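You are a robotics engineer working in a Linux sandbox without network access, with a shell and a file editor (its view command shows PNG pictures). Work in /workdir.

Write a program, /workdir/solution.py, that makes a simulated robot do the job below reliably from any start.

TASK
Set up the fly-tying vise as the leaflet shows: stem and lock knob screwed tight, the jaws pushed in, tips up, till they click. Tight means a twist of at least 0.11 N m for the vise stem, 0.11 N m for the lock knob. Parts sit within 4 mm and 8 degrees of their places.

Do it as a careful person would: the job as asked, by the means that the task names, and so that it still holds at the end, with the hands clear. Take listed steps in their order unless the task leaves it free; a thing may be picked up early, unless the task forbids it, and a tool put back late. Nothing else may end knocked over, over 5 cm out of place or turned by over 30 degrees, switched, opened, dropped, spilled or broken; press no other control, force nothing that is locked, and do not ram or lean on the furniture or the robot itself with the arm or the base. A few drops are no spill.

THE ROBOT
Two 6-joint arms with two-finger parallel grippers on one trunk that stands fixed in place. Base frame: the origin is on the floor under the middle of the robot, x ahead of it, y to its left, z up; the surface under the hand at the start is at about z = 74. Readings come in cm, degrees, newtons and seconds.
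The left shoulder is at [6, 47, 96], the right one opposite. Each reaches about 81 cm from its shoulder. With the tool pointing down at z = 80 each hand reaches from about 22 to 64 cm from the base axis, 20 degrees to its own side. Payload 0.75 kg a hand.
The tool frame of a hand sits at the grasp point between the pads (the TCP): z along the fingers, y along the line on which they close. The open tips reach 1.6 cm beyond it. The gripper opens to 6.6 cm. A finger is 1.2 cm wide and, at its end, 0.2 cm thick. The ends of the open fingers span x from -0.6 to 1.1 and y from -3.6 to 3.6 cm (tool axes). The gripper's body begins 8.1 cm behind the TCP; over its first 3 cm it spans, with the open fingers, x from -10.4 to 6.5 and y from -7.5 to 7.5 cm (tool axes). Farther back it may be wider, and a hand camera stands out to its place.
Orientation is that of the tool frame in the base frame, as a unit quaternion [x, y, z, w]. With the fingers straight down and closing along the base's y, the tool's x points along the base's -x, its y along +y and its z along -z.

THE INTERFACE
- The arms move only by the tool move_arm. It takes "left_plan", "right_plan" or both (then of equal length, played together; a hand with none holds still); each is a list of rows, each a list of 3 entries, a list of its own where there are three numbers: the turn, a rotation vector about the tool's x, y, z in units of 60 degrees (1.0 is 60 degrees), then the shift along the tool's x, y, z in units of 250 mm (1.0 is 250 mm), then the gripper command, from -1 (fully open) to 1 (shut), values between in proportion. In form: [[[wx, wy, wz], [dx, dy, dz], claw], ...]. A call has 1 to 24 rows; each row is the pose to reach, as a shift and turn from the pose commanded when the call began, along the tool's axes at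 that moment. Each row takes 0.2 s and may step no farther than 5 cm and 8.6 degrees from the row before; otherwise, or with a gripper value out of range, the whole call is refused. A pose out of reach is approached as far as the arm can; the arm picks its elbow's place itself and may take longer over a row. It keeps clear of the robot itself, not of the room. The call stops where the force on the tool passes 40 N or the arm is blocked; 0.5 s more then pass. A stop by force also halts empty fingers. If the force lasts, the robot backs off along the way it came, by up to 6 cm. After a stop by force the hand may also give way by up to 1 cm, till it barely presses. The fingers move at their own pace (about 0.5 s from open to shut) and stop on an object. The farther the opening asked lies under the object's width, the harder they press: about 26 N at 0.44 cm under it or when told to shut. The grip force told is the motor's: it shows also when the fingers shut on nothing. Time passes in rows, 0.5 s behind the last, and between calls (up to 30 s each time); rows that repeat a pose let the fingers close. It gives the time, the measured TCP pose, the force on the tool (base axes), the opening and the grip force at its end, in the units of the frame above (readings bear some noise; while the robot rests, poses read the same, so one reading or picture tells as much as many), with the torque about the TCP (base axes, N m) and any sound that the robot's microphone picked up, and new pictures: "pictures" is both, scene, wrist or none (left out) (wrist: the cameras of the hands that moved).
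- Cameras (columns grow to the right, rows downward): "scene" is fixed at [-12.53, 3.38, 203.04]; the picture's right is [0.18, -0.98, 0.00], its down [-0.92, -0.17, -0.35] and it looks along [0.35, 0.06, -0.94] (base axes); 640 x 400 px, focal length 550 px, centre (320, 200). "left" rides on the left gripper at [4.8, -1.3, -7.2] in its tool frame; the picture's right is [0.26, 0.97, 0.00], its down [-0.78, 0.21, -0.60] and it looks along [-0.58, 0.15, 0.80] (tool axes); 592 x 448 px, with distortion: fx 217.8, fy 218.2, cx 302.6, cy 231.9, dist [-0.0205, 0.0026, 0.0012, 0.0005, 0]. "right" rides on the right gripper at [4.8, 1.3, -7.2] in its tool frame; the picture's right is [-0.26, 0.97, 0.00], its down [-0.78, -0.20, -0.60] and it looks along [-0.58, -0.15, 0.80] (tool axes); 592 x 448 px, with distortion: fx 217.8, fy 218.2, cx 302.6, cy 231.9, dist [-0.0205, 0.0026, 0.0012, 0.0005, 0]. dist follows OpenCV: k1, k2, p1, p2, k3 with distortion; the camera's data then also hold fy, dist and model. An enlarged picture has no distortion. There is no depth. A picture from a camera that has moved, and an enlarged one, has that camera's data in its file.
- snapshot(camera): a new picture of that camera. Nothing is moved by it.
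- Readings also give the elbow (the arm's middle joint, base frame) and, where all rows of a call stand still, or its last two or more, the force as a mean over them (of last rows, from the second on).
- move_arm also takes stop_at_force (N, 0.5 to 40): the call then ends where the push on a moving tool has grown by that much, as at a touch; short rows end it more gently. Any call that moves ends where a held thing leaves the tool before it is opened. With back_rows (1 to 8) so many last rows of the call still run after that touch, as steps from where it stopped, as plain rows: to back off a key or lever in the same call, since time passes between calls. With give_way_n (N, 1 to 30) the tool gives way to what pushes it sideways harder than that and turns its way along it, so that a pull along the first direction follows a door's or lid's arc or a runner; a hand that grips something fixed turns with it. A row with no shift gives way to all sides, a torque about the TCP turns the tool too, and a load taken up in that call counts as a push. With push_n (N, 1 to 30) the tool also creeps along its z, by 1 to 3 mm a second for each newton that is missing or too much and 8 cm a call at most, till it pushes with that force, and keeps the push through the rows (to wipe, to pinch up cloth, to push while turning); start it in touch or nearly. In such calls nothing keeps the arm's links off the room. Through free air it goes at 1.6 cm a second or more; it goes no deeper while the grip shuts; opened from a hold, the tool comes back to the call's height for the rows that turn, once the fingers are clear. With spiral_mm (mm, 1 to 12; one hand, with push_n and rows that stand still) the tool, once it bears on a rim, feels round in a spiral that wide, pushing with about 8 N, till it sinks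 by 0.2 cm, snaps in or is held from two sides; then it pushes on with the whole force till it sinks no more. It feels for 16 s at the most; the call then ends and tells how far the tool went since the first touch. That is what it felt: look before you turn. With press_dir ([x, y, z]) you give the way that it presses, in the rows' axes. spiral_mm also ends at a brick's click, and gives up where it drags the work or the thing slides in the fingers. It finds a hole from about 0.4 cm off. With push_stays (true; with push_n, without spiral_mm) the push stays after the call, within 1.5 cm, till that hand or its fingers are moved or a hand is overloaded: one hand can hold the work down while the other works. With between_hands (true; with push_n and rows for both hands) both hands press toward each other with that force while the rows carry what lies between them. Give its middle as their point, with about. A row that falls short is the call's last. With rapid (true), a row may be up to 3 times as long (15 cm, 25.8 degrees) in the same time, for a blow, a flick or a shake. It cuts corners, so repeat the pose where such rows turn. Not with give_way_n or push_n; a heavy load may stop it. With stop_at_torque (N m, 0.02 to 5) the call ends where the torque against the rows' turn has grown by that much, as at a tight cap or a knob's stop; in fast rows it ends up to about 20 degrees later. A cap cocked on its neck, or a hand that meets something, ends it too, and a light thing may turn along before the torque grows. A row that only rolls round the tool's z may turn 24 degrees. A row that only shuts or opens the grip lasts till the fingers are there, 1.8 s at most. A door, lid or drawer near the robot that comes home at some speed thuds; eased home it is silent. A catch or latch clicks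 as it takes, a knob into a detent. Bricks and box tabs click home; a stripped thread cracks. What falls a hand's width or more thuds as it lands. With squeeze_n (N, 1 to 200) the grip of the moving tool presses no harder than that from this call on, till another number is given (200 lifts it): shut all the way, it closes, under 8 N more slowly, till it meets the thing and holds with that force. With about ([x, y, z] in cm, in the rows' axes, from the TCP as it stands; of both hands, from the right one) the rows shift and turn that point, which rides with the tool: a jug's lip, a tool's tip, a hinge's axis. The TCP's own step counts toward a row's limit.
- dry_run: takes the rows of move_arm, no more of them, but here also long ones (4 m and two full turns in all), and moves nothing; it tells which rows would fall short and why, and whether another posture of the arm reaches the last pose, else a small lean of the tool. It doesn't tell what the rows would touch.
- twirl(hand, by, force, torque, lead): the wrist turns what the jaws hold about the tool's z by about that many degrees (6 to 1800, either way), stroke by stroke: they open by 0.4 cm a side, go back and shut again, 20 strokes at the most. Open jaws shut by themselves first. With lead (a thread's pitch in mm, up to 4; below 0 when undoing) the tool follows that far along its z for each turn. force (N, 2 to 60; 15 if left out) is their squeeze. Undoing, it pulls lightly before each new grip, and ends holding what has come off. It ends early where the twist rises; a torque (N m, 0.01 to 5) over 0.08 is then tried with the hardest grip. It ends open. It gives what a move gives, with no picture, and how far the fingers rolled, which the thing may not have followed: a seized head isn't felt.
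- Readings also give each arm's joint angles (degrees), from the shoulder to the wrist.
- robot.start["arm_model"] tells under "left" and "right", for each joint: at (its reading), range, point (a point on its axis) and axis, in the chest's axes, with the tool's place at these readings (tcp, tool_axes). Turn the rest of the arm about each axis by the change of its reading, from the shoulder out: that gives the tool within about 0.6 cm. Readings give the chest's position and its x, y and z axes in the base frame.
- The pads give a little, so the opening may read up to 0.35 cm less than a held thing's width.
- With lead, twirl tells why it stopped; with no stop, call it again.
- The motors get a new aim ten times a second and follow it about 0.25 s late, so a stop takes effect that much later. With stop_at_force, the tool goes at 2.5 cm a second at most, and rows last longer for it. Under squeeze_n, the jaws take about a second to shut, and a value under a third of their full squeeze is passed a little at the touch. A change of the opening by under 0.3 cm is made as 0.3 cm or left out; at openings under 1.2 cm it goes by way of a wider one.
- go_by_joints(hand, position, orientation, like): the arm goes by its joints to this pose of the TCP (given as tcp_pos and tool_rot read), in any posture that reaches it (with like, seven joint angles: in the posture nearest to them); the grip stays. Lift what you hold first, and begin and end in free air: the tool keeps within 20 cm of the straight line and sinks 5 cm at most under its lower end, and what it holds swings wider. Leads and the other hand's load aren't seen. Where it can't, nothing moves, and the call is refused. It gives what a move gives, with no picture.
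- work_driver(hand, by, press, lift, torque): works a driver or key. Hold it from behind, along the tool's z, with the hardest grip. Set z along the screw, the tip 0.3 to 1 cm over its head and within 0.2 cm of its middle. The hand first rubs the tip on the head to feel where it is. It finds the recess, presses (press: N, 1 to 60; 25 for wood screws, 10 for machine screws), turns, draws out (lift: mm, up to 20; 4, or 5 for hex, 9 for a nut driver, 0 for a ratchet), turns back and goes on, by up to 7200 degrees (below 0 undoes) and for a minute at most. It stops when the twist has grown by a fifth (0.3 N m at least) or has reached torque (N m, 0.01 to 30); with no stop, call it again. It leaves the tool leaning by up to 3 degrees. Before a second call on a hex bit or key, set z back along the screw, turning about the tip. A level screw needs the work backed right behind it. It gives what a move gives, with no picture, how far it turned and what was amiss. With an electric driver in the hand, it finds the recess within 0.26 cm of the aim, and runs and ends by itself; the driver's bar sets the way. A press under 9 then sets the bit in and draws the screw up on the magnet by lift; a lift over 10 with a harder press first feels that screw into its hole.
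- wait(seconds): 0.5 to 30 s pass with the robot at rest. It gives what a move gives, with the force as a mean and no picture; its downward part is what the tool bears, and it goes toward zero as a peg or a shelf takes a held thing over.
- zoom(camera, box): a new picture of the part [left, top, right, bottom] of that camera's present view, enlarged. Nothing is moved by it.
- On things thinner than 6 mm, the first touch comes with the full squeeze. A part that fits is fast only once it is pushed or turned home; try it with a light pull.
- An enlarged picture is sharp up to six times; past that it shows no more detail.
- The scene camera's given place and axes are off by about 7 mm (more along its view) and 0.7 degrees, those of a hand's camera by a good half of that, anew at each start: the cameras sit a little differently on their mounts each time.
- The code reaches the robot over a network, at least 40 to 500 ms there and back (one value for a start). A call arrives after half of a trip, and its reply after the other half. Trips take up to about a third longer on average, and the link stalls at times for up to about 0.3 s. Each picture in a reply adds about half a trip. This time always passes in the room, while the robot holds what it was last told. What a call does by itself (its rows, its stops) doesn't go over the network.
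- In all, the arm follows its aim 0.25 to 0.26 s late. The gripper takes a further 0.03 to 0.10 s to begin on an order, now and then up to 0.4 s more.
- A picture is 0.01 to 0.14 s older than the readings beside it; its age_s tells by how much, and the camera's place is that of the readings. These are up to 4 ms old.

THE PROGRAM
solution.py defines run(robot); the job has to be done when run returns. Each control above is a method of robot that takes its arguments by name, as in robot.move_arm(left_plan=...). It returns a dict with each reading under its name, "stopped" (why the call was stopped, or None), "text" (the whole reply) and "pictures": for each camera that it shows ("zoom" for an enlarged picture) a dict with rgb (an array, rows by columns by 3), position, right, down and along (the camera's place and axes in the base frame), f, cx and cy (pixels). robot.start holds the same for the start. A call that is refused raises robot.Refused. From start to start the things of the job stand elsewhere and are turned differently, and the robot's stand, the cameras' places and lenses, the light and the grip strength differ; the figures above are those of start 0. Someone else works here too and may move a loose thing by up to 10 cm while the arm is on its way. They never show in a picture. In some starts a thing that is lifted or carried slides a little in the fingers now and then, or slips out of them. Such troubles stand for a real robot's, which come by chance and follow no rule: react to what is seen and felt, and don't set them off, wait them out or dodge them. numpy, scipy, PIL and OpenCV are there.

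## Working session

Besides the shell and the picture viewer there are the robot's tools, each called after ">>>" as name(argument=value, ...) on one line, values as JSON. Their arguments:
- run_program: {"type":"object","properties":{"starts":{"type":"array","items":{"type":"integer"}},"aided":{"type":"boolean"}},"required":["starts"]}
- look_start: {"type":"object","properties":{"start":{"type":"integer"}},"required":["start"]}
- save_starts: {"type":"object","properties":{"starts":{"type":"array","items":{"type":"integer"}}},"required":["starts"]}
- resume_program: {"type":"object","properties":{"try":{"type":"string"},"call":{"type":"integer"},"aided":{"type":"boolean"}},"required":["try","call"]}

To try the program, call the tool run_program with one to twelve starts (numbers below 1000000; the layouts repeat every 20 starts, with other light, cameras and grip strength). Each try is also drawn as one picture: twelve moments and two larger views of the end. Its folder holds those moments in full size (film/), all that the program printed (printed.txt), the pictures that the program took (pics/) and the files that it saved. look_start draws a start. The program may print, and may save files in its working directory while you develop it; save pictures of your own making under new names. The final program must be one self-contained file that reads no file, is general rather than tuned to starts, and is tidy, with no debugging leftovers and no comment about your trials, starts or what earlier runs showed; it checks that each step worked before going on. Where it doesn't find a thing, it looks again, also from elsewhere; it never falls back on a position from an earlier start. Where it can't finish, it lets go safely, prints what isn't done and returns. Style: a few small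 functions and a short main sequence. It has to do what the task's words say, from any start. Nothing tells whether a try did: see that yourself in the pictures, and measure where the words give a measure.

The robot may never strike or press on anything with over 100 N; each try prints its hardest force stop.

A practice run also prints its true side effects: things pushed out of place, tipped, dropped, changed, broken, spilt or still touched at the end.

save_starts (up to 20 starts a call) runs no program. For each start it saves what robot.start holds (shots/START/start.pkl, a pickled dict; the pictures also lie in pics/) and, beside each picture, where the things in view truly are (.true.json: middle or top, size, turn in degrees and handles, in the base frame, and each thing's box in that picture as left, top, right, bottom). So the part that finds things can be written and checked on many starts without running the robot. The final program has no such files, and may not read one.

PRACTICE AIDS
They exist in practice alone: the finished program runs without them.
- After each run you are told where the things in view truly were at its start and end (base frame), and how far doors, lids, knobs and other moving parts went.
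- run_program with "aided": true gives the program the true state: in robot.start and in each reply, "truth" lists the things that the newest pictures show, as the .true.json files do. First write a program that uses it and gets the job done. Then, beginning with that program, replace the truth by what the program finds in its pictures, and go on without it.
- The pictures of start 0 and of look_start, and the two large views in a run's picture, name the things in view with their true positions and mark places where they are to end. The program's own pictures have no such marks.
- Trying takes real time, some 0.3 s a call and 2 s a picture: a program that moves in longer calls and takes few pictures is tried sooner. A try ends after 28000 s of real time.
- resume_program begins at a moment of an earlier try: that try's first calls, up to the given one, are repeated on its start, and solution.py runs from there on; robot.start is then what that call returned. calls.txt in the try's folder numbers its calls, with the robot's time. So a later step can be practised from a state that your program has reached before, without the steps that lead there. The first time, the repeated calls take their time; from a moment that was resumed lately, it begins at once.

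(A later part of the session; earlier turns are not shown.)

View /workdir/s1.jpg

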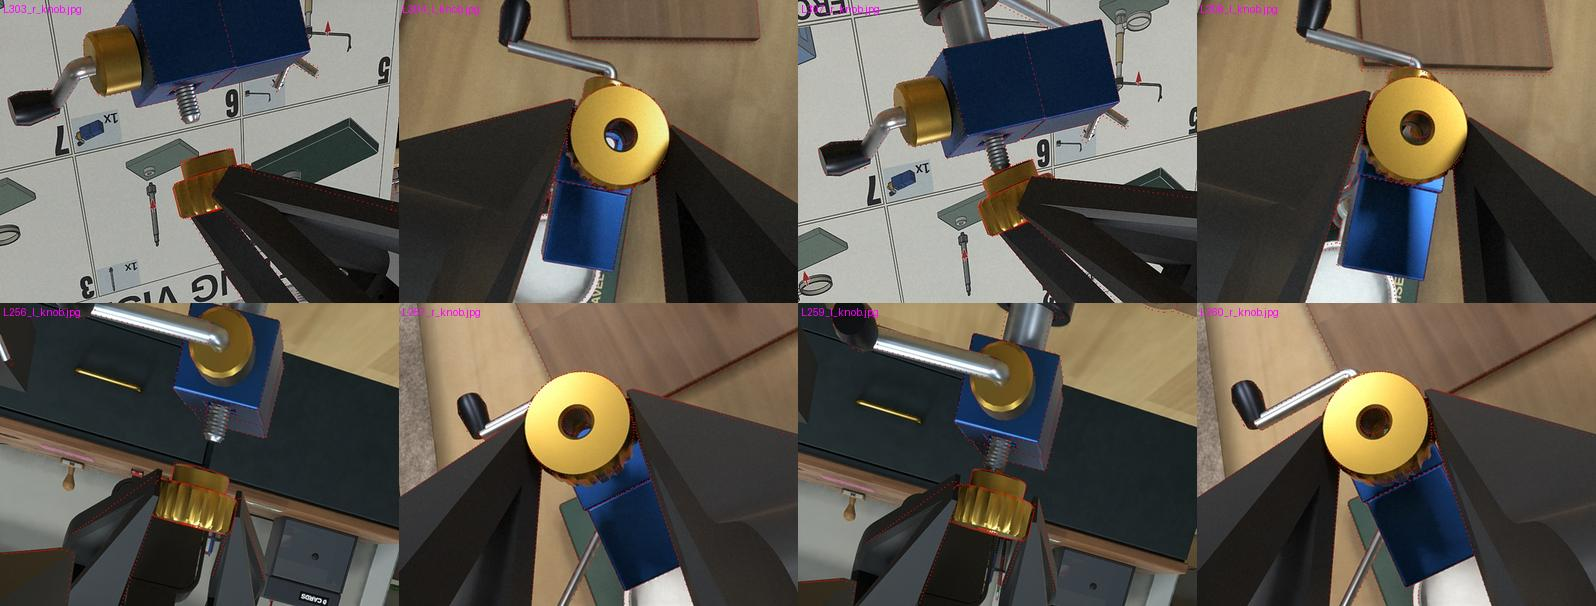

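```bash
cd /workdir && wc -l src/* && cat src/job.py
```

```text
  255 src/arm.py
   59 src/base0.py
   91 src/est.py
  126 src/find.py
  160 src/geo.py
   18 src/head.py
  600 src/job.py
   71 src/kin.py
   22 src/kin0.py
   87 src/pic.py
  125 src/plan.py
   66 src/shapes.py
  195 src/world.py
 1875 total
# ---------------------------------------------------------------- looking about

OUTLOOKS = {"left": [(38, 15), (53, 15), (55, 38), (39, 42)], "right": [(38, -18), (52, -15), (51, 4), (37, 0)]}


def nearer(arms, spot):
    return min(arms, key=lambda arm: norm(spot - shoulder(arm.side)))


def survey(arms, wanted, outlooks=None):
    """Photographs the table from above, from new places each time, until the wanted things are found."""
    world = arms[0].world
    rounds = [{side: np.add(spots, by) for side, spots in OUTLOOKS.items()} for by in ((0, 0), (-5, 6), (5, -6))]
    for spots in [outlooks] * bool(outlooks) + rounds:
        pictures = []
        for arm in arms:
            for spot in spots.get(arm.side, ()):
                arm.other.travel(PARKED)
                if arm.face(np.r_[spot, TABLE_HEIGHT], 36):
                    pictures.append(arm.wide_picture())
                    world.keep(pictures[-1], f"view {len(pictures)}")
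        if world.knows("pedestal"):
            arms[0].travel(PARKED)
            watch(arms[1], apply(world.pose("pedestal"), 12 * Z), 32)
            pictures.append(arms[1].wide_picture())
        take_stock(world, pictures, wanted[-1] if world.knows("pedestal") else None)
        if all(map(world.knows, wanted)):
            return
    raise Trouble("not found: " + ", ".join(name for name in wanted if not world.knows(name)))


def watch(arm, spot, distance=24, tilts=(70, 60, 80, 50, 40)):
    """Has the free hand look at a spot from the side, across the other camera's line of sight."""
    world = arm.world
    sight = unit(spot - world.pose(arm.other.side + " camera")[:3, 3])
    ring, azimuths = spot + circle(1.6, 0, sides=6), heading(spot - shoulder(arm.side)) + np.arange(-60, 61, 15)
    others = world.obstacles([arm.side, "stem", "table"]).values()

    def dislike(eye):
        blockers = [(frame(-eye[:3]) @ pose, solids) for pose, solids in others]
        return 1.5 * (unit(spot - eye[:3]) @ sight) ** 2 + hidden(ring - eye[:3], blockers).mean()

    return arm.face(spot, distance, tilts, azimuths, dislike)


def read_square(arm, yaws):
    """Looks closely at the stem's square to learn which of some turns it is near, and how near."""
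    world = arm.world
    top = apply(world.pose("stem"), 15.8 * Z)
    arm.other.park()
    watch(arm, top, 19, (50, 40, 60, 30, 15))
    if not arm.look("stem", at=top, margin=3):
        raise Trouble("the stem is not where it was")
    trials = []
    for yaw in yaws:
        trial = world.fork()
        trial.value["stem"] = world.value["stem"] @ turn(Z, yaw)
        trial.loosen("stem", doubt(0.02, 0, 0.02, 6), own_axes=True)
        trials.append((trial.fit(arm.latest, "stem") or 1, trial))
    log('square', [(round(float(m), 2), round(wrap(heading(t.pose('stem')[:3, 0]), 90))) for m, t in trials], truth('stem'))  #dev
    world.__dict__ = min(trials, key=lambda trial: trial[0])[1].__dict__


def place_of(world, name, short=0.0):
    """Where a part is to be set, or that far short of it, turned about its axis no more than it has to be."""
    goal, pose = seat(world, name) @ frame(-PLACES[name][1] * short), world.pose(name)
    yaw = heading((inv(goal) @ aligning(pose[:3, 2], goal[:3, 2]) @ pose)[:3, 0])
    return goal @ turn(Z, yaw - wrap(yaw, PERIODS.get(name, 360)))


def miss(world, name):
    """How far a part is off its place, along and about the axes of that place, in cm and degrees."""
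    return offset(np.eye(4), inv(place_of(world, name)) @ world.pose(name)) * np.repeat([1, 180 / np.pi], 3)


def sunk(world, name):
    """How deep a part is in its seat, or minus one if it is beside it."""
    (_, way, run), off = PLACES[name], miss(world, name)[:3]
    return off @ way + run if norm(np.cross(off, way)) < 0.3 + 0.03 * run else -1


# ---------------------------------------------------------------- taking and laying down

def approach(arm, name, grasp):
    """Brings the open hand round a part, looking on the way."""
    world = arm.world
    arm.other.park()
    arm.set_gap(HANDLES[name][1] + SPREAD)
    arm.travel(world.pose(name) @ grasp @ shift(z=-7))
    for back in 3, 0:
        if not arm.look(name) and not (world.parent[name] == "pedestal" and arm.look("pedestal")):
            raise Trouble("the " + name + " is not where it was")
        buried = world.pose("table")[2, 3] - apply(world.pose(name), CORNERS[name])[:, 2].min()
        world.value[name] = shift(z=max(buried - 0.1, 0)) @ world.value[name]
        arm.slide(world.pose(name) @ grasp @ shift(z=-back))
    arm.settle(world.pose(name) @ grasp, 0.25)


def holds(arm, name):
    return -0.55 < arm.gap - HANDLES[name][1] < 0.3


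def grip(arm, name):
    """Shuts the hand on a part, which then lies squarely between the fingers."""
    world, (points, _, sides) = arm.world, HANDLES[name]
    arm.set_gap(0)
    arm.rest()
    log('grip', name, arm.gap, (inv(arm.pose) @ world.pose(name))[:3, 3])  #dev
    if not holds(arm, name):
        raise Trouble("the grip on the " + name + " missed")
    pose = inv(arm.pose) @ world.pose(name)
    handle = min(apply(pose, points), key=norm)
    across = pose[:3, :3] @ (pose[1, :3] * ([1, 1, 0] if len(sides) > 2 else Y))
    pose = frame(handle * [1, 0, 1]) @ aligning(across, Y) @ frame(-handle) @ pose
    spread = np.r_[0.15, 0.07, 0.15, np.radians([1.2, 3, 1.2])]
    world.put(name, arm.pose @ pose, spread, arm.side, apply(arm.pose, handle))


def take(arms, name, goals):
    """Grips a part with the hand that can best bring it to one of the goals. Gives that arm, or None."""
    world = arms[0].world
    ends = [world.pose(name) @ flip for flip in [np.eye(4), shift(z=6.5) @ UPSIDE_DOWN][:1 + (name == "sleeve")]]
    plans = [(*choose(arm, name, pose, *goals), arm, pose) for arm in arms for pose in ends]
    cost, grasp, _, arm, pose = min(plans, key=lambda plan: plan[0])
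    if grasp is None:
        return None
    log('plan', name, arm.side, '%.2f' % cost, grasp[:3, 3], 'tilt %.0f' % (angle(-grasp[:3, 2], Z) * np.sign(-grasp[2, 0])))  #dev
    if pose is not ends[0]:
        world.put(name, pose, doubt(0.4, 3), world.parent[name])
    approach(arm, name, grasp)
    grip(arm, name)
    return arm


def fetch(arms, name):
    """Takes up a part for the vise; if no hand can bring it there at once, it is first laid down more handily."""
    world = arms[0].world
    if name == "stem":
        read_square(nearer(arms, world.pose(name)[:3, 3]), range(0, 90, 15))
    arm = direct = take(arms, name, goals_for(world, name))
    if not direct:
        places = spare_places(arms, name)
        arm = take(arms, name, places)
    if not arm:
        raise Trouble("there is no way to take the " + name)
    arm.slide(shift(z=3) @ arm.pose)
    arm.look(name)
    if not direct:
        lay_aside(arm, name, places)


def hand_for(arm, name, goal):
    """The tool pose that brings a held part to a goal."""
    return goal @ inv(arm.world.value[name])


def let_go(arm, name, parent, spread):
    world = arm.world
    world.attach(name, parent)
    arm.set_gap(HANDLES[name][1] + SPREAD)
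    arm.rest()
    world.loosen(name, spread)
    arm.slide(arm.pose @ shift(z=-6))


def lay_aside(arm, name, places):
    """Lays a held part down in one of some spare places."""
    goal = choose(arm, name, None, *places)[2]
    if goal is None:
        raise Trouble("there is no place to lay the " + name + " down")
    log('aside', name, err(np.eye(4), goal))  #dev
    arm.other.travel(PARKED)
    arm.travel(hand_for(arm, name, shift(z=3) @ goal))
    arm.look(name)
    arm.slide(hand_for(arm, name, shift(z=-0.3) @ goal), 4)
    let_go(arm, name, "table", doubt(0.2, 4, 0.2, 4))
    if not arm.look(name):
        raise Trouble("the " + name + " has rolled away")


def draw_near(arm):
    """Slides the pedestal towards the arm if the hand could not stand upright over the top of the stem."""
    world, start = arm.world, arm.world.pose("pedestal")
    out = (start[:3, 3] - shoulder(arm.side)) * [1, 1, 0]
    if norm(out) < FARTHEST:
        return
    pull = unit(out) * (FARTHEST - 0.7) - out
    grasp = choose(arm, "pedestal", start, *only(frame(pull) @ start))[1]
    if grasp is None:
        raise Trouble("the pedestal is out of reach")
    approach(arm, "pedestal", grasp)
    arm.set_gap(0)
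    begin = aim = arm.pose
    for _ in range(3):
        left = (pull - offset(begin, arm.pose)[:3]) * [1, 1, 0]
        if norm(left) > 0.4:
            arm.slide(frame(left) @ aim, 4, aim)
            aim = frame(left) @ aim
    arm.slide(arm.pose, 4, aim)
    moved = offset(begin, arm.pose)[:3] * [1, 1, 0]
    arm.set_gap(HANDLES["pedestal"][1] + SPREAD)
    arm.rest()
    world.put("pedestal", frame(moved) @ world.pose("pedestal"), doubt(0.3, 0, 0, 8))
    arm.slide(arm.pose @ shift(z=-7))
    if not arm.look("pedestal"):
        raise Trouble("the pedestal is not where it was drawn")
    log('pulled', pull, moved, true_rel())  #dev


# ---------------------------------------------------------------- setting parts on the vise

def inspect(arm, name):
    """Both cameras look closely at where a held part meets the vise. Tells whether either saw the part."""
    world = arm.world
    for looker in arm, arm.other:
        world.loosen(looker.side, doubt(0.08, 0.1))
    world.loosen(name, doubt(0.04, 0.3))
    world.loosen("pedestal", doubt(0.08, 0, 0, 0.5))
    return any([looker.look(name, MATES[name], at=world.pose(name)[:3, 3], margin=4) for looker in (arm.other, arm)])


def mate(arm, name):
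    """Pecks with a held part at the mouth of its seat until it has gone in."""
    world, trim, (_, way, run) = arm.world, np.zeros(3), PLACES[name]
    enough, level = min(0.7 * run, 0.45), way[2] == 0

    def goal(depth, lift=0.0):
        aside = frame(place_of(world, name)[:3, :3] @ trim + lift * Z)
        return hand_for(arm, name, aside @ place_of(world, name, run - depth))

    def push(depths, lifts, shakes, newtons):
        forces = np.outer(np.minimum(newtons, 4 if level else 7), place_of(world, name)[:3, :3] @ way)
        arm.creep(list(map(goal, depths, lifts)), shakes, forces)
        inspect(arm, name)
        log('peck', name, miss(world, name), 'sunk %.2f' % sunk(world, name), 'trim', trim, LAST[arm.side + '_contact_force'], true_rel(name))  #dev
        return sunk(world, name)

    for _ in range(8):
        arm.slide(goal(-0.9), 5)
        if not inspect(arm, name):
            raise Trouble("the " + name + " is not in the hand")
        arm.settle(goal(-0.9), 0.6)
        depth = push(np.minimum(np.arange(14) * 0.15 - 1, 0.25), np.zeros(14),
                     np.r_[np.linspace(2.6, 0.7, 6), 0, [1.2] * 6, 0], np.clip(np.arange(14) * 1.5 - 12, 0, 4))
        if -0.5 < depth < enough:
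            lifts = level * np.array([1, 2, 3, 2, 1, 0, -1, -2, -1, 0, 0]) * 0.12 * -np.sign(miss(world, name)[2])
            depth = push([0.3] * 11, lifts, [2] * 10 + [0], np.linspace(4, 7, 11))
        if depth > enough:
            return
        trim -= 0.35 * np.clip(miss(world, name)[:3], -0.6, 0.6) * (way == 0)
    raise Trouble("the " + name + " does not go in")


def wiggle(arm, name, goal):
    """Frees a part that has caught on a shoulder of the stem, by turning it to and fro under a light push."""
    arm.creep([arm.pose] * 2, np.zeros(2))
    inspect(arm, name)
    here = shift(z=(arm.world.pose(name) - goal)[2, 3]) @ goal
    yaws = np.r_[0, 0, 3, 6, 2, -2, -6, -3, 2, 5, 0, -4, 0, 0]
    arm.creep([hand_for(arm, name, here @ turn(Z, yaw)) for yaw in yaws], np.r_[np.full(13, 2.2), 0],
              np.outer(np.minimum(np.arange(14), 6), -Z))
    log('wiggle', name, miss(arm.world, name), arm.force, true_rel(name))  #dev


def guide(arm, name, goal):
    """Takes a held part down the stem to a goal, slowly past the shoulders, with a slight shake."""
    world, catches = arm.world, 0
    while catches < 4:
        start, stride = world.pose(name), 0.9 if sunk(world, name) < 3.6 else 7
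        drop = (start - goal)[2, 3]
        end = shift(z=max(drop - stride, 0)) @ goal
        shares = np.r_[np.linspace(0, 1, min(int(distance(start, end) / 0.4) + 3, 22)), 1, 1]
        arm.creep([hand_for(arm, name, nudge(start, s * offset(start, end))) for s in shares],
                  np.r_[np.full(len(shares) - 1, 1.2), 0])
        log('guide', name, miss(world, name), arm.force)  #dev
        if drop < stride:
            return
        if (start - world.pose(name))[2, 3] < 0.3 * stride:
            catches += 1
            wiggle(arm, name, goal)
    raise Trouble("the " + name + " catches on the stem")


def amiss(world, name, slack=1.0):
    off = miss(world, name)
    return off[2] > 0.3 * slack or abs(off[5]) > SWIVELS.get(name, 6) * slack


def lay(arm, name, short=0.0):
    """Takes a part down the stem to its place, or that far short of it, sets it right by sight and lets go."""
    world = arm.world
    guide(arm, name, place_of(world, name, short or -0.3))
    watch(arm.other, place_of(world, name, short + 1)[:3, 3])
    for _ in range(0 if short else 4):
        off = miss(world, name)
        world.put(name, place_of(world, name, off[2]) @ turn(Z, off[5]), doubt(0.03, 1, 0.15, 2), "pedestal")
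        world.loosen("pedestal", doubt(0.1, 0, 0, 1))
        for looker in arm.other, arm:
            looker.look(name, "pedestal")
        world.attach(name, arm.side)
        log('lay', name, miss(world, name), LAST[arm.side + '_contact_force'], true_rel(name))  #dev
        if not amiss(world, name, 0.5):
            break
        guide(arm, name, place_of(world, name, -0.5))
    let_go(arm, name, "pedestal", doubt(0.1, 2, 1 if short else 0.2, 2))
    if not any([looker.look(name, "pedestal") for looker in (arm.other, arm)]):
        raise Trouble("the " + name + " has not stayed where it was laid")
    log('laid', name, miss(world, name), true_rel(name))  #dev


def steady(arm):
    """Grips the vise high on its stem, by the cradle or the sleeve. Gives the name of the part gripped."""
    world = arm.world
    plans = [(*choose(arm, name, world.pose(name), *only(world.pose(name))), name) for name in ("cradle", "sleeve")]
    cost, grasp, _, name = min(plans, key=lambda plan: plan[0] + 0.7 * (plan[3] == "sleeve"))
    if grasp is None:
        raise Trouble("the vise cannot be steadied")
    log('steady', name, arm.side, '%.2f' % cost, grasp[:3, 3], 'tilt %.0f' % (angle(-grasp[:3, 2], Z) * np.sign(-grasp[2, 0])))  #dev
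    approach(arm, name, grasp)
    arm.set_gap(0)
    arm.rest()
    if not holds(arm, name):
        raise Trouble("the grip on the " + name + " missed")
    return name


def click(arm):
    """Pushes the held jaws home, harder and harder, while the other hand holds against that."""
    world, holder, (_, way, run) = arm.world, arm.other, PLACES["jaws"]
    inward = place_of(world, "jaws")[:3, :3] @ way
    for _ in range(5):
        left = run - sunk(world, "jaws")
        if 0.35 < left < run:
            arm.creep([hand_for(arm, "jaws", place_of(world, "jaws", max(left - 0.5, 0)))] * 8, [1.5] * 7 + [0], 3 * inward)
            inspect(arm, "jaws")
            log('slide', miss(world, 'jaws'), arm.force, true_rel('jaws'))  #dev
    held = steady(holder)
    checkpoint([arm, holder][::-HANDED[arm.side]], 'steadied')  #dev
    poses = {holder: holder.pose, arm: arm.pose}

    def press(newtons, jolt=1.1):
        push = arm.bearable(newtons * inward, 6.3 + 0.075 * newtons)
        against = holder.bearable(-push * (1.1 if norm(push) > newtons - 1 else jolt), 6.5) - min(2 * newtons, 11) * Z
        heard = holder.creep([poses[holder]] * 3, np.zeros(3), against)["text"]
        heard += arm.creep([poses[arm]] * 5, [1.5] * 4 + [0], push)["text"]
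        log('press', newtons, push, arm.force, '|', against, holder.force, '|', err(poses[arm], arm.pose), err(poses[holder], holder.pose), true_rel('jaws'))  #dev
        return "snap" in heard

    for newtons, jolt in zip([4, 8, 11, *range(13, 28)], itertools.cycle([0.7, 1.3])):
        if press(newtons, jolt):
            world.fastened.add("jaws")
            break
    for newtons in [*range(newtons - 4, 0, -4), 0]:
        press(newtons)
    let_go(holder, held, "pedestal", doubt(0.02, 0.5, 0.1, 4))
    let_go(arm, "jaws", "pedestal", doubt(0.2, 2))
    world.loosen("pedestal", doubt(0.3, 0, 0, 3))
    if "jaws" not in world.fastened:
        raise Trouble("the jaws do not click")


def set_in(arm, name):
    """Carries a held part to the vise and sets it on."""
    world, (_, way, run) = arm.world, PLACES[name]
    goal = choose(arm, name, None, *goals_for(world, name))[2]
    if goal is None:
        raise Trouble("the " + name + " lies badly in the hand")
    short = round(-way @ (inv(seat(world, name)) @ goal)[:3, 3], 1)
    arm.travel(hand_for(arm, name, goal @ frame(way * (short - run - 2.5))))
    if name == "stem":
        read_square(arm.other, [-7, 0, 7])
    watch(arm.other, place_of(world, name, run + 0.4)[:3, 3])
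    for looker in arm.other, arm:
        looker.look(*dict.fromkeys([name, MATES[name], "pedestal"]))
    mate(arm, name)
    checkpoint([arm, arm.other][::-HANDED[arm.side]], name + '_in')  #dev
    if name in THREADS:
        world.turned[name] = 0
        arm.rest()
        arm.slide(arm.pose)
        let_go(arm, name, "pedestal", doubt(0.05, 1, 0.1, 4))
    elif name == "jaws":
        click(arm)
    else:
        lay(arm, name, short)


# ---------------------------------------------------------------- screwing

# For each threaded part: the heights of the hand and of the tight part over the table, its width, lead and travel,
# and the number of small steps by which it is turned on once it resists.
THREADS = {"stem": (19.0, 1.8, 0.8, 0.125, 0.5, 4), "knob": (20.65, 18.55, 2.38, 0.1, 0.6, 12)}
FARTHEST = 55.2


def straddle(arm, name):
    """Brings the open hand down over a threaded part that sits in its place."""
    world, (height, _, width, *_), guide_part = arm.world, THREADS[name], "head" if name == "knob" else name

    def spot(below=0):
        return apply(world.pose(guide_part), (height - below - world.value[guide_part][2, 3]) * Z)

    def grasp():
        options = spun(frame(spot()) @ pointing(heading(world.pose(guide_part)[:3, 0]), 0), range(0, 360, 90))
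        return options[np.abs(arm.joints_for(options)[:, 5]).argmin()]

    arm.travel(PARKED)
    watch(arm.other, spot(1))
    if not arm.other.look(*dict.fromkeys([name, guide_part]), at=spot(1), margin=3):
        raise Trouble("the " + name + " has not stayed in its seat")
    arm.other.park()
    arm.set_gap(width + SPREAD)
    arm.travel(grasp() @ shift(z=-3.5))
    for back in 2, 0:
        arm.look(guide_part, "pedestal", at=spot(2), margin=5)
        arm.settle(grasp() @ shift(z=-back))
    log('straddle', err(grasp(), arm.pose), miss(world, name), true_rel(name))  #dev


def square_yaw(arm):
    """How far the square that the hand is tightening has yet to turn to face along the pedestal."""
    return wrap(heading((inv(arm.world.pose("pedestal")) @ arm.pose)[:3, 1]) + 3, 90)


def tighten(arm, name):
    """Turns a part home stroke by stroke, in short steps where it may come tight."""
    world, (_, _, width, lead, travel, steps), sign = arm.world, THREADS[name], HANDED[arm.side]
    posture, centre, twist, strained = arm.joints, arm.pose[:2, 3], 0, 0
    arm.play(arm.command_for(posture, 0)[None])
    idle = np.median([arm.roll(degrees) for degrees in (-30, 10, 10, 10)][1:])
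    arm.set_gap(0)
    if name == "stem" and not world.turned[name] and arm.roll(-6) > -0.11:
        # The thread has yet to catch, so the square can still be set to end up facing along the pedestal.
        arm.roll(-((13 - square_yaw(arm)) % 90))
    for _ in range(150):
        if sign * arm.aim[5] > 150:
            arm.set_gap(width + 1.4)
            arm.roll(-270)
            arm.hold(posture, 0.7)
            arm.set_gap(0)
        if not -0.35 < arm.gap - width < 0.25 or norm(arm.pose[:2, 3] - centre) > 0.6:
            raise Trouble("the grip on the " + name + " has slipped")
        step = min(165 - sign * arm.aim[5], max(360 * travel / lead - 70 - world.turned[name], 14 if twist < 0.07 else 4))
        twist = arm.roll(step) - idle
        world.turned[name], strained = world.turned[name] + step, (strained + 1) * (twist > 0.1)
        log('turn %.0f twist %.2f idle %.2f lag %.1f gap %.2f z %.2f' % (world.turned[name], twist, idle, (arm.aim - arm.joints)[5], arm.gap, arm.pose[2, 3]), arm.pose[:2, 3] - centre)  #dev
        if strained >= steps or twist >= (0.23 if name == "stem" and square_yaw(arm) > 4 else 0.18):
            arm.set_gap(width + SPREAD)
            return arm.rest()
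    raise Trouble("the " + name + " does not come tight")


def screw(arm, name):
    """Screws a part tight. If it came tight early, it has to be seen to be down."""
    world, (height, home, _, lead, travel, *_) = arm.world, THREADS[name]
    straddle(arm, name)
    checkpoint([arm, arm.other], name + '_straddled')  #dev
    tighten(arm, name)
    early = world.turned[name] < 330 * travel / lead
    pose = world.pose("pedestal") @ shift(z=home) @ turn(Z, square_yaw(arm))
    log('hand yaw %.1f' % square_yaw(arm))  #dev
    world.put(name, pose, doubt(0.02, 0.1, 0.3 if early else 0.03, 4), "pedestal")
    world.loosen("pedestal", doubt(0.3, 0, 0, 3))
    arm.slide(shift(z=3) @ arm.pose)
    arm.look("pedestal", "stem")
    arm.travel(PARKED)
    top = apply(world.pose("pedestal"), (height - 1) * Z)
    watch(arm.other, top)
    arm.other.look("pedestal", "stem")
    seen = arm.other.look(name, at=top, margin=3)
    log('tight', name, early, seen, rel(world, name), true_rel(name, 'head', 'dish', 'cradle'))  #dev
    if not early or seen and world.value[name][2, 3] < home + 0.3:
        world.fastened.add(name)


# ---------------------------------------------------------------- the job

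def free_hands(arms, name):
    """Lets go safely of whatever is held, and backs both hands away."""
    world = arms[0].world
    for arm in arms:
        arm.ease()
    for arm in sorted(arms, key=lambda arm: world.parent.get(name) == arm.side):
        if world.parent.get(name) == arm.side and holds(arm, name):
            if sunk(world, name) > 0.3:
                let_go(arm, name, "pedestal", STRAYS["pedestal"])
            else:
                arm.slide(frame(world.pose("pedestal")[:3, :3] @ PLACES[name][1] * -2) @ arm.pose)
                lay_aside(arm, name, spare_places(arms, name))
        elif arm.clearance(arm.joints[None]) < 2.5:
            arm.set_gap(max(arm.gap + 0.8, HANDLES[name][1] + SPREAD))
            arm.slide(arm.pose @ shift(z=-5))


def examine(arms, *names):
    """Looks from above and aslant, if need be from several places, how parts sit on the vise. Tells whether all do."""
    world = arms[0].world
    for (above, aslant), spot in (arms, [3, -3, 12]), (arms[::-1], [2, 0, 12]), (arms, [-2, 3, 12]):
        middle = apply(world.pose("pedestal"), spot)
        aslant.park()
        above.face(middle, 31)
        watch(aslant, middle, 31, (42, 50, 34, 60))
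        world.loosen("pedestal", doubt(0.2, 0, 0, 2))
        seen = [arm.look("pedestal", "stem", at=middle, margin=13) for arm in arms]
        if any(seen) and all([discover(world, [arm.latest for arm in arms], name, [trials_on_vise]) for name in names]):
            return True
    return False


def recover(arms, name):
    """After some trouble, frees the hands and finds out anew where the part and the things round it are."""
    world, outlooks = arms[0].world, None
    free_hands(arms, name)
    if world.parent.get(name) == "pedestal" and (name in world.fastened or examine(arms, name)):
        return
    if world.knows(name):
        spot = world.pose(name)[:3, 3]
        outlooks = {nearer(arms, spot).side: [spot[:2] + [0, 5], spot[:2] - [0, 5]]}
    world.parent.pop(name, None)
    survey(arms, ["pedestal", name], outlooks)


def advance(arms, name):
    """Takes the next step for a part, by where it is now. Tells whether it is done."""
    world, where = arms[0].world, arms[0].world.parent[name]
    if name in world.fastened:
        return True
    if where == "table":
        if name == "stem":
            draw_near(arms[0])
        fetch(arms, name)
    elif where in HANDED:
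        set_in(arms[where == "right"], name)
    elif name in THREADS:
        screw(arms[0], name)
    elif name == "jaws" or amiss(world, name):
        arm = take(arms, name, only(place_of(world, name)))
        if not arm:
            raise Trouble("the " + name + " cannot be reached to set it right")
        if name == "jaws":
            click(arm)
        else:
            lay(arm, name)
    else:
        return True
    return False


def install(arms, name):
    """Works on a part until it is done, and goes on after troubles."""
    troubles = []
    for _ in range(20):
        try:
            if troubles[-1:] == [True] or not all(map(arms[0].world.knows, ("pedestal", name))):
                recover(arms, name)
            troubles.append(False)
            checkpoint(arms, '%s_%d' % (name, len(troubles)))  #dev
            if advance(arms, name):
                return
        except Trouble as trouble:
            log('TROUBLE', trouble); print('TROUBLE', trouble)  #dev
            troubles.append(True)
            if sum(troubles) > 5:
                raise
    raise Trouble("the " + name + " keeps ending up amiss")


def review(arms):
    """Looks whether the parts that turn freely on the stem still point the right way, and sets them right."""
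    for _ in range(5):
        seen = examine(arms, *SWIVELS)
        log('review', seen, [miss(arms[0].world, name) for name in SWIVELS], true_rel(*SWIVELS))  #dev
        wrong = [name for name in SWIVELS if amiss(arms[0].world, name)]
        if seen and not wrong:
            return
        for name in wrong:
            install(arms, name)
    raise Trouble("the dish and the cradle are not seen to point the right way")


def run(robot):
    world = World()
    arms = [Arm(robot, world, side) for side in HANDED]
    arms[0].other, arms[1].other = arms[::-1]
    with contextlib.suppress(Trouble):
        survey(arms, list(RESTS))
    to_do = list(PLACES)
    try:
        for name in PLACES:
            install(arms, name)
            to_do.remove(name)
        review(arms)
    except Trouble as trouble:
        print(f"Stopped: {trouble}. Not done: {', '.join(to_do) or 'setting the dish and the cradle straight'}.")
        with contextlib.suppress(Trouble):
            free_hands(arms, (to_do or ["cradle"])[0])
    for arm in arms:
        with contextlib.suppress(Trouble):
            arm.park()
    log('END', true_rel(*PLACES))  #dev
```

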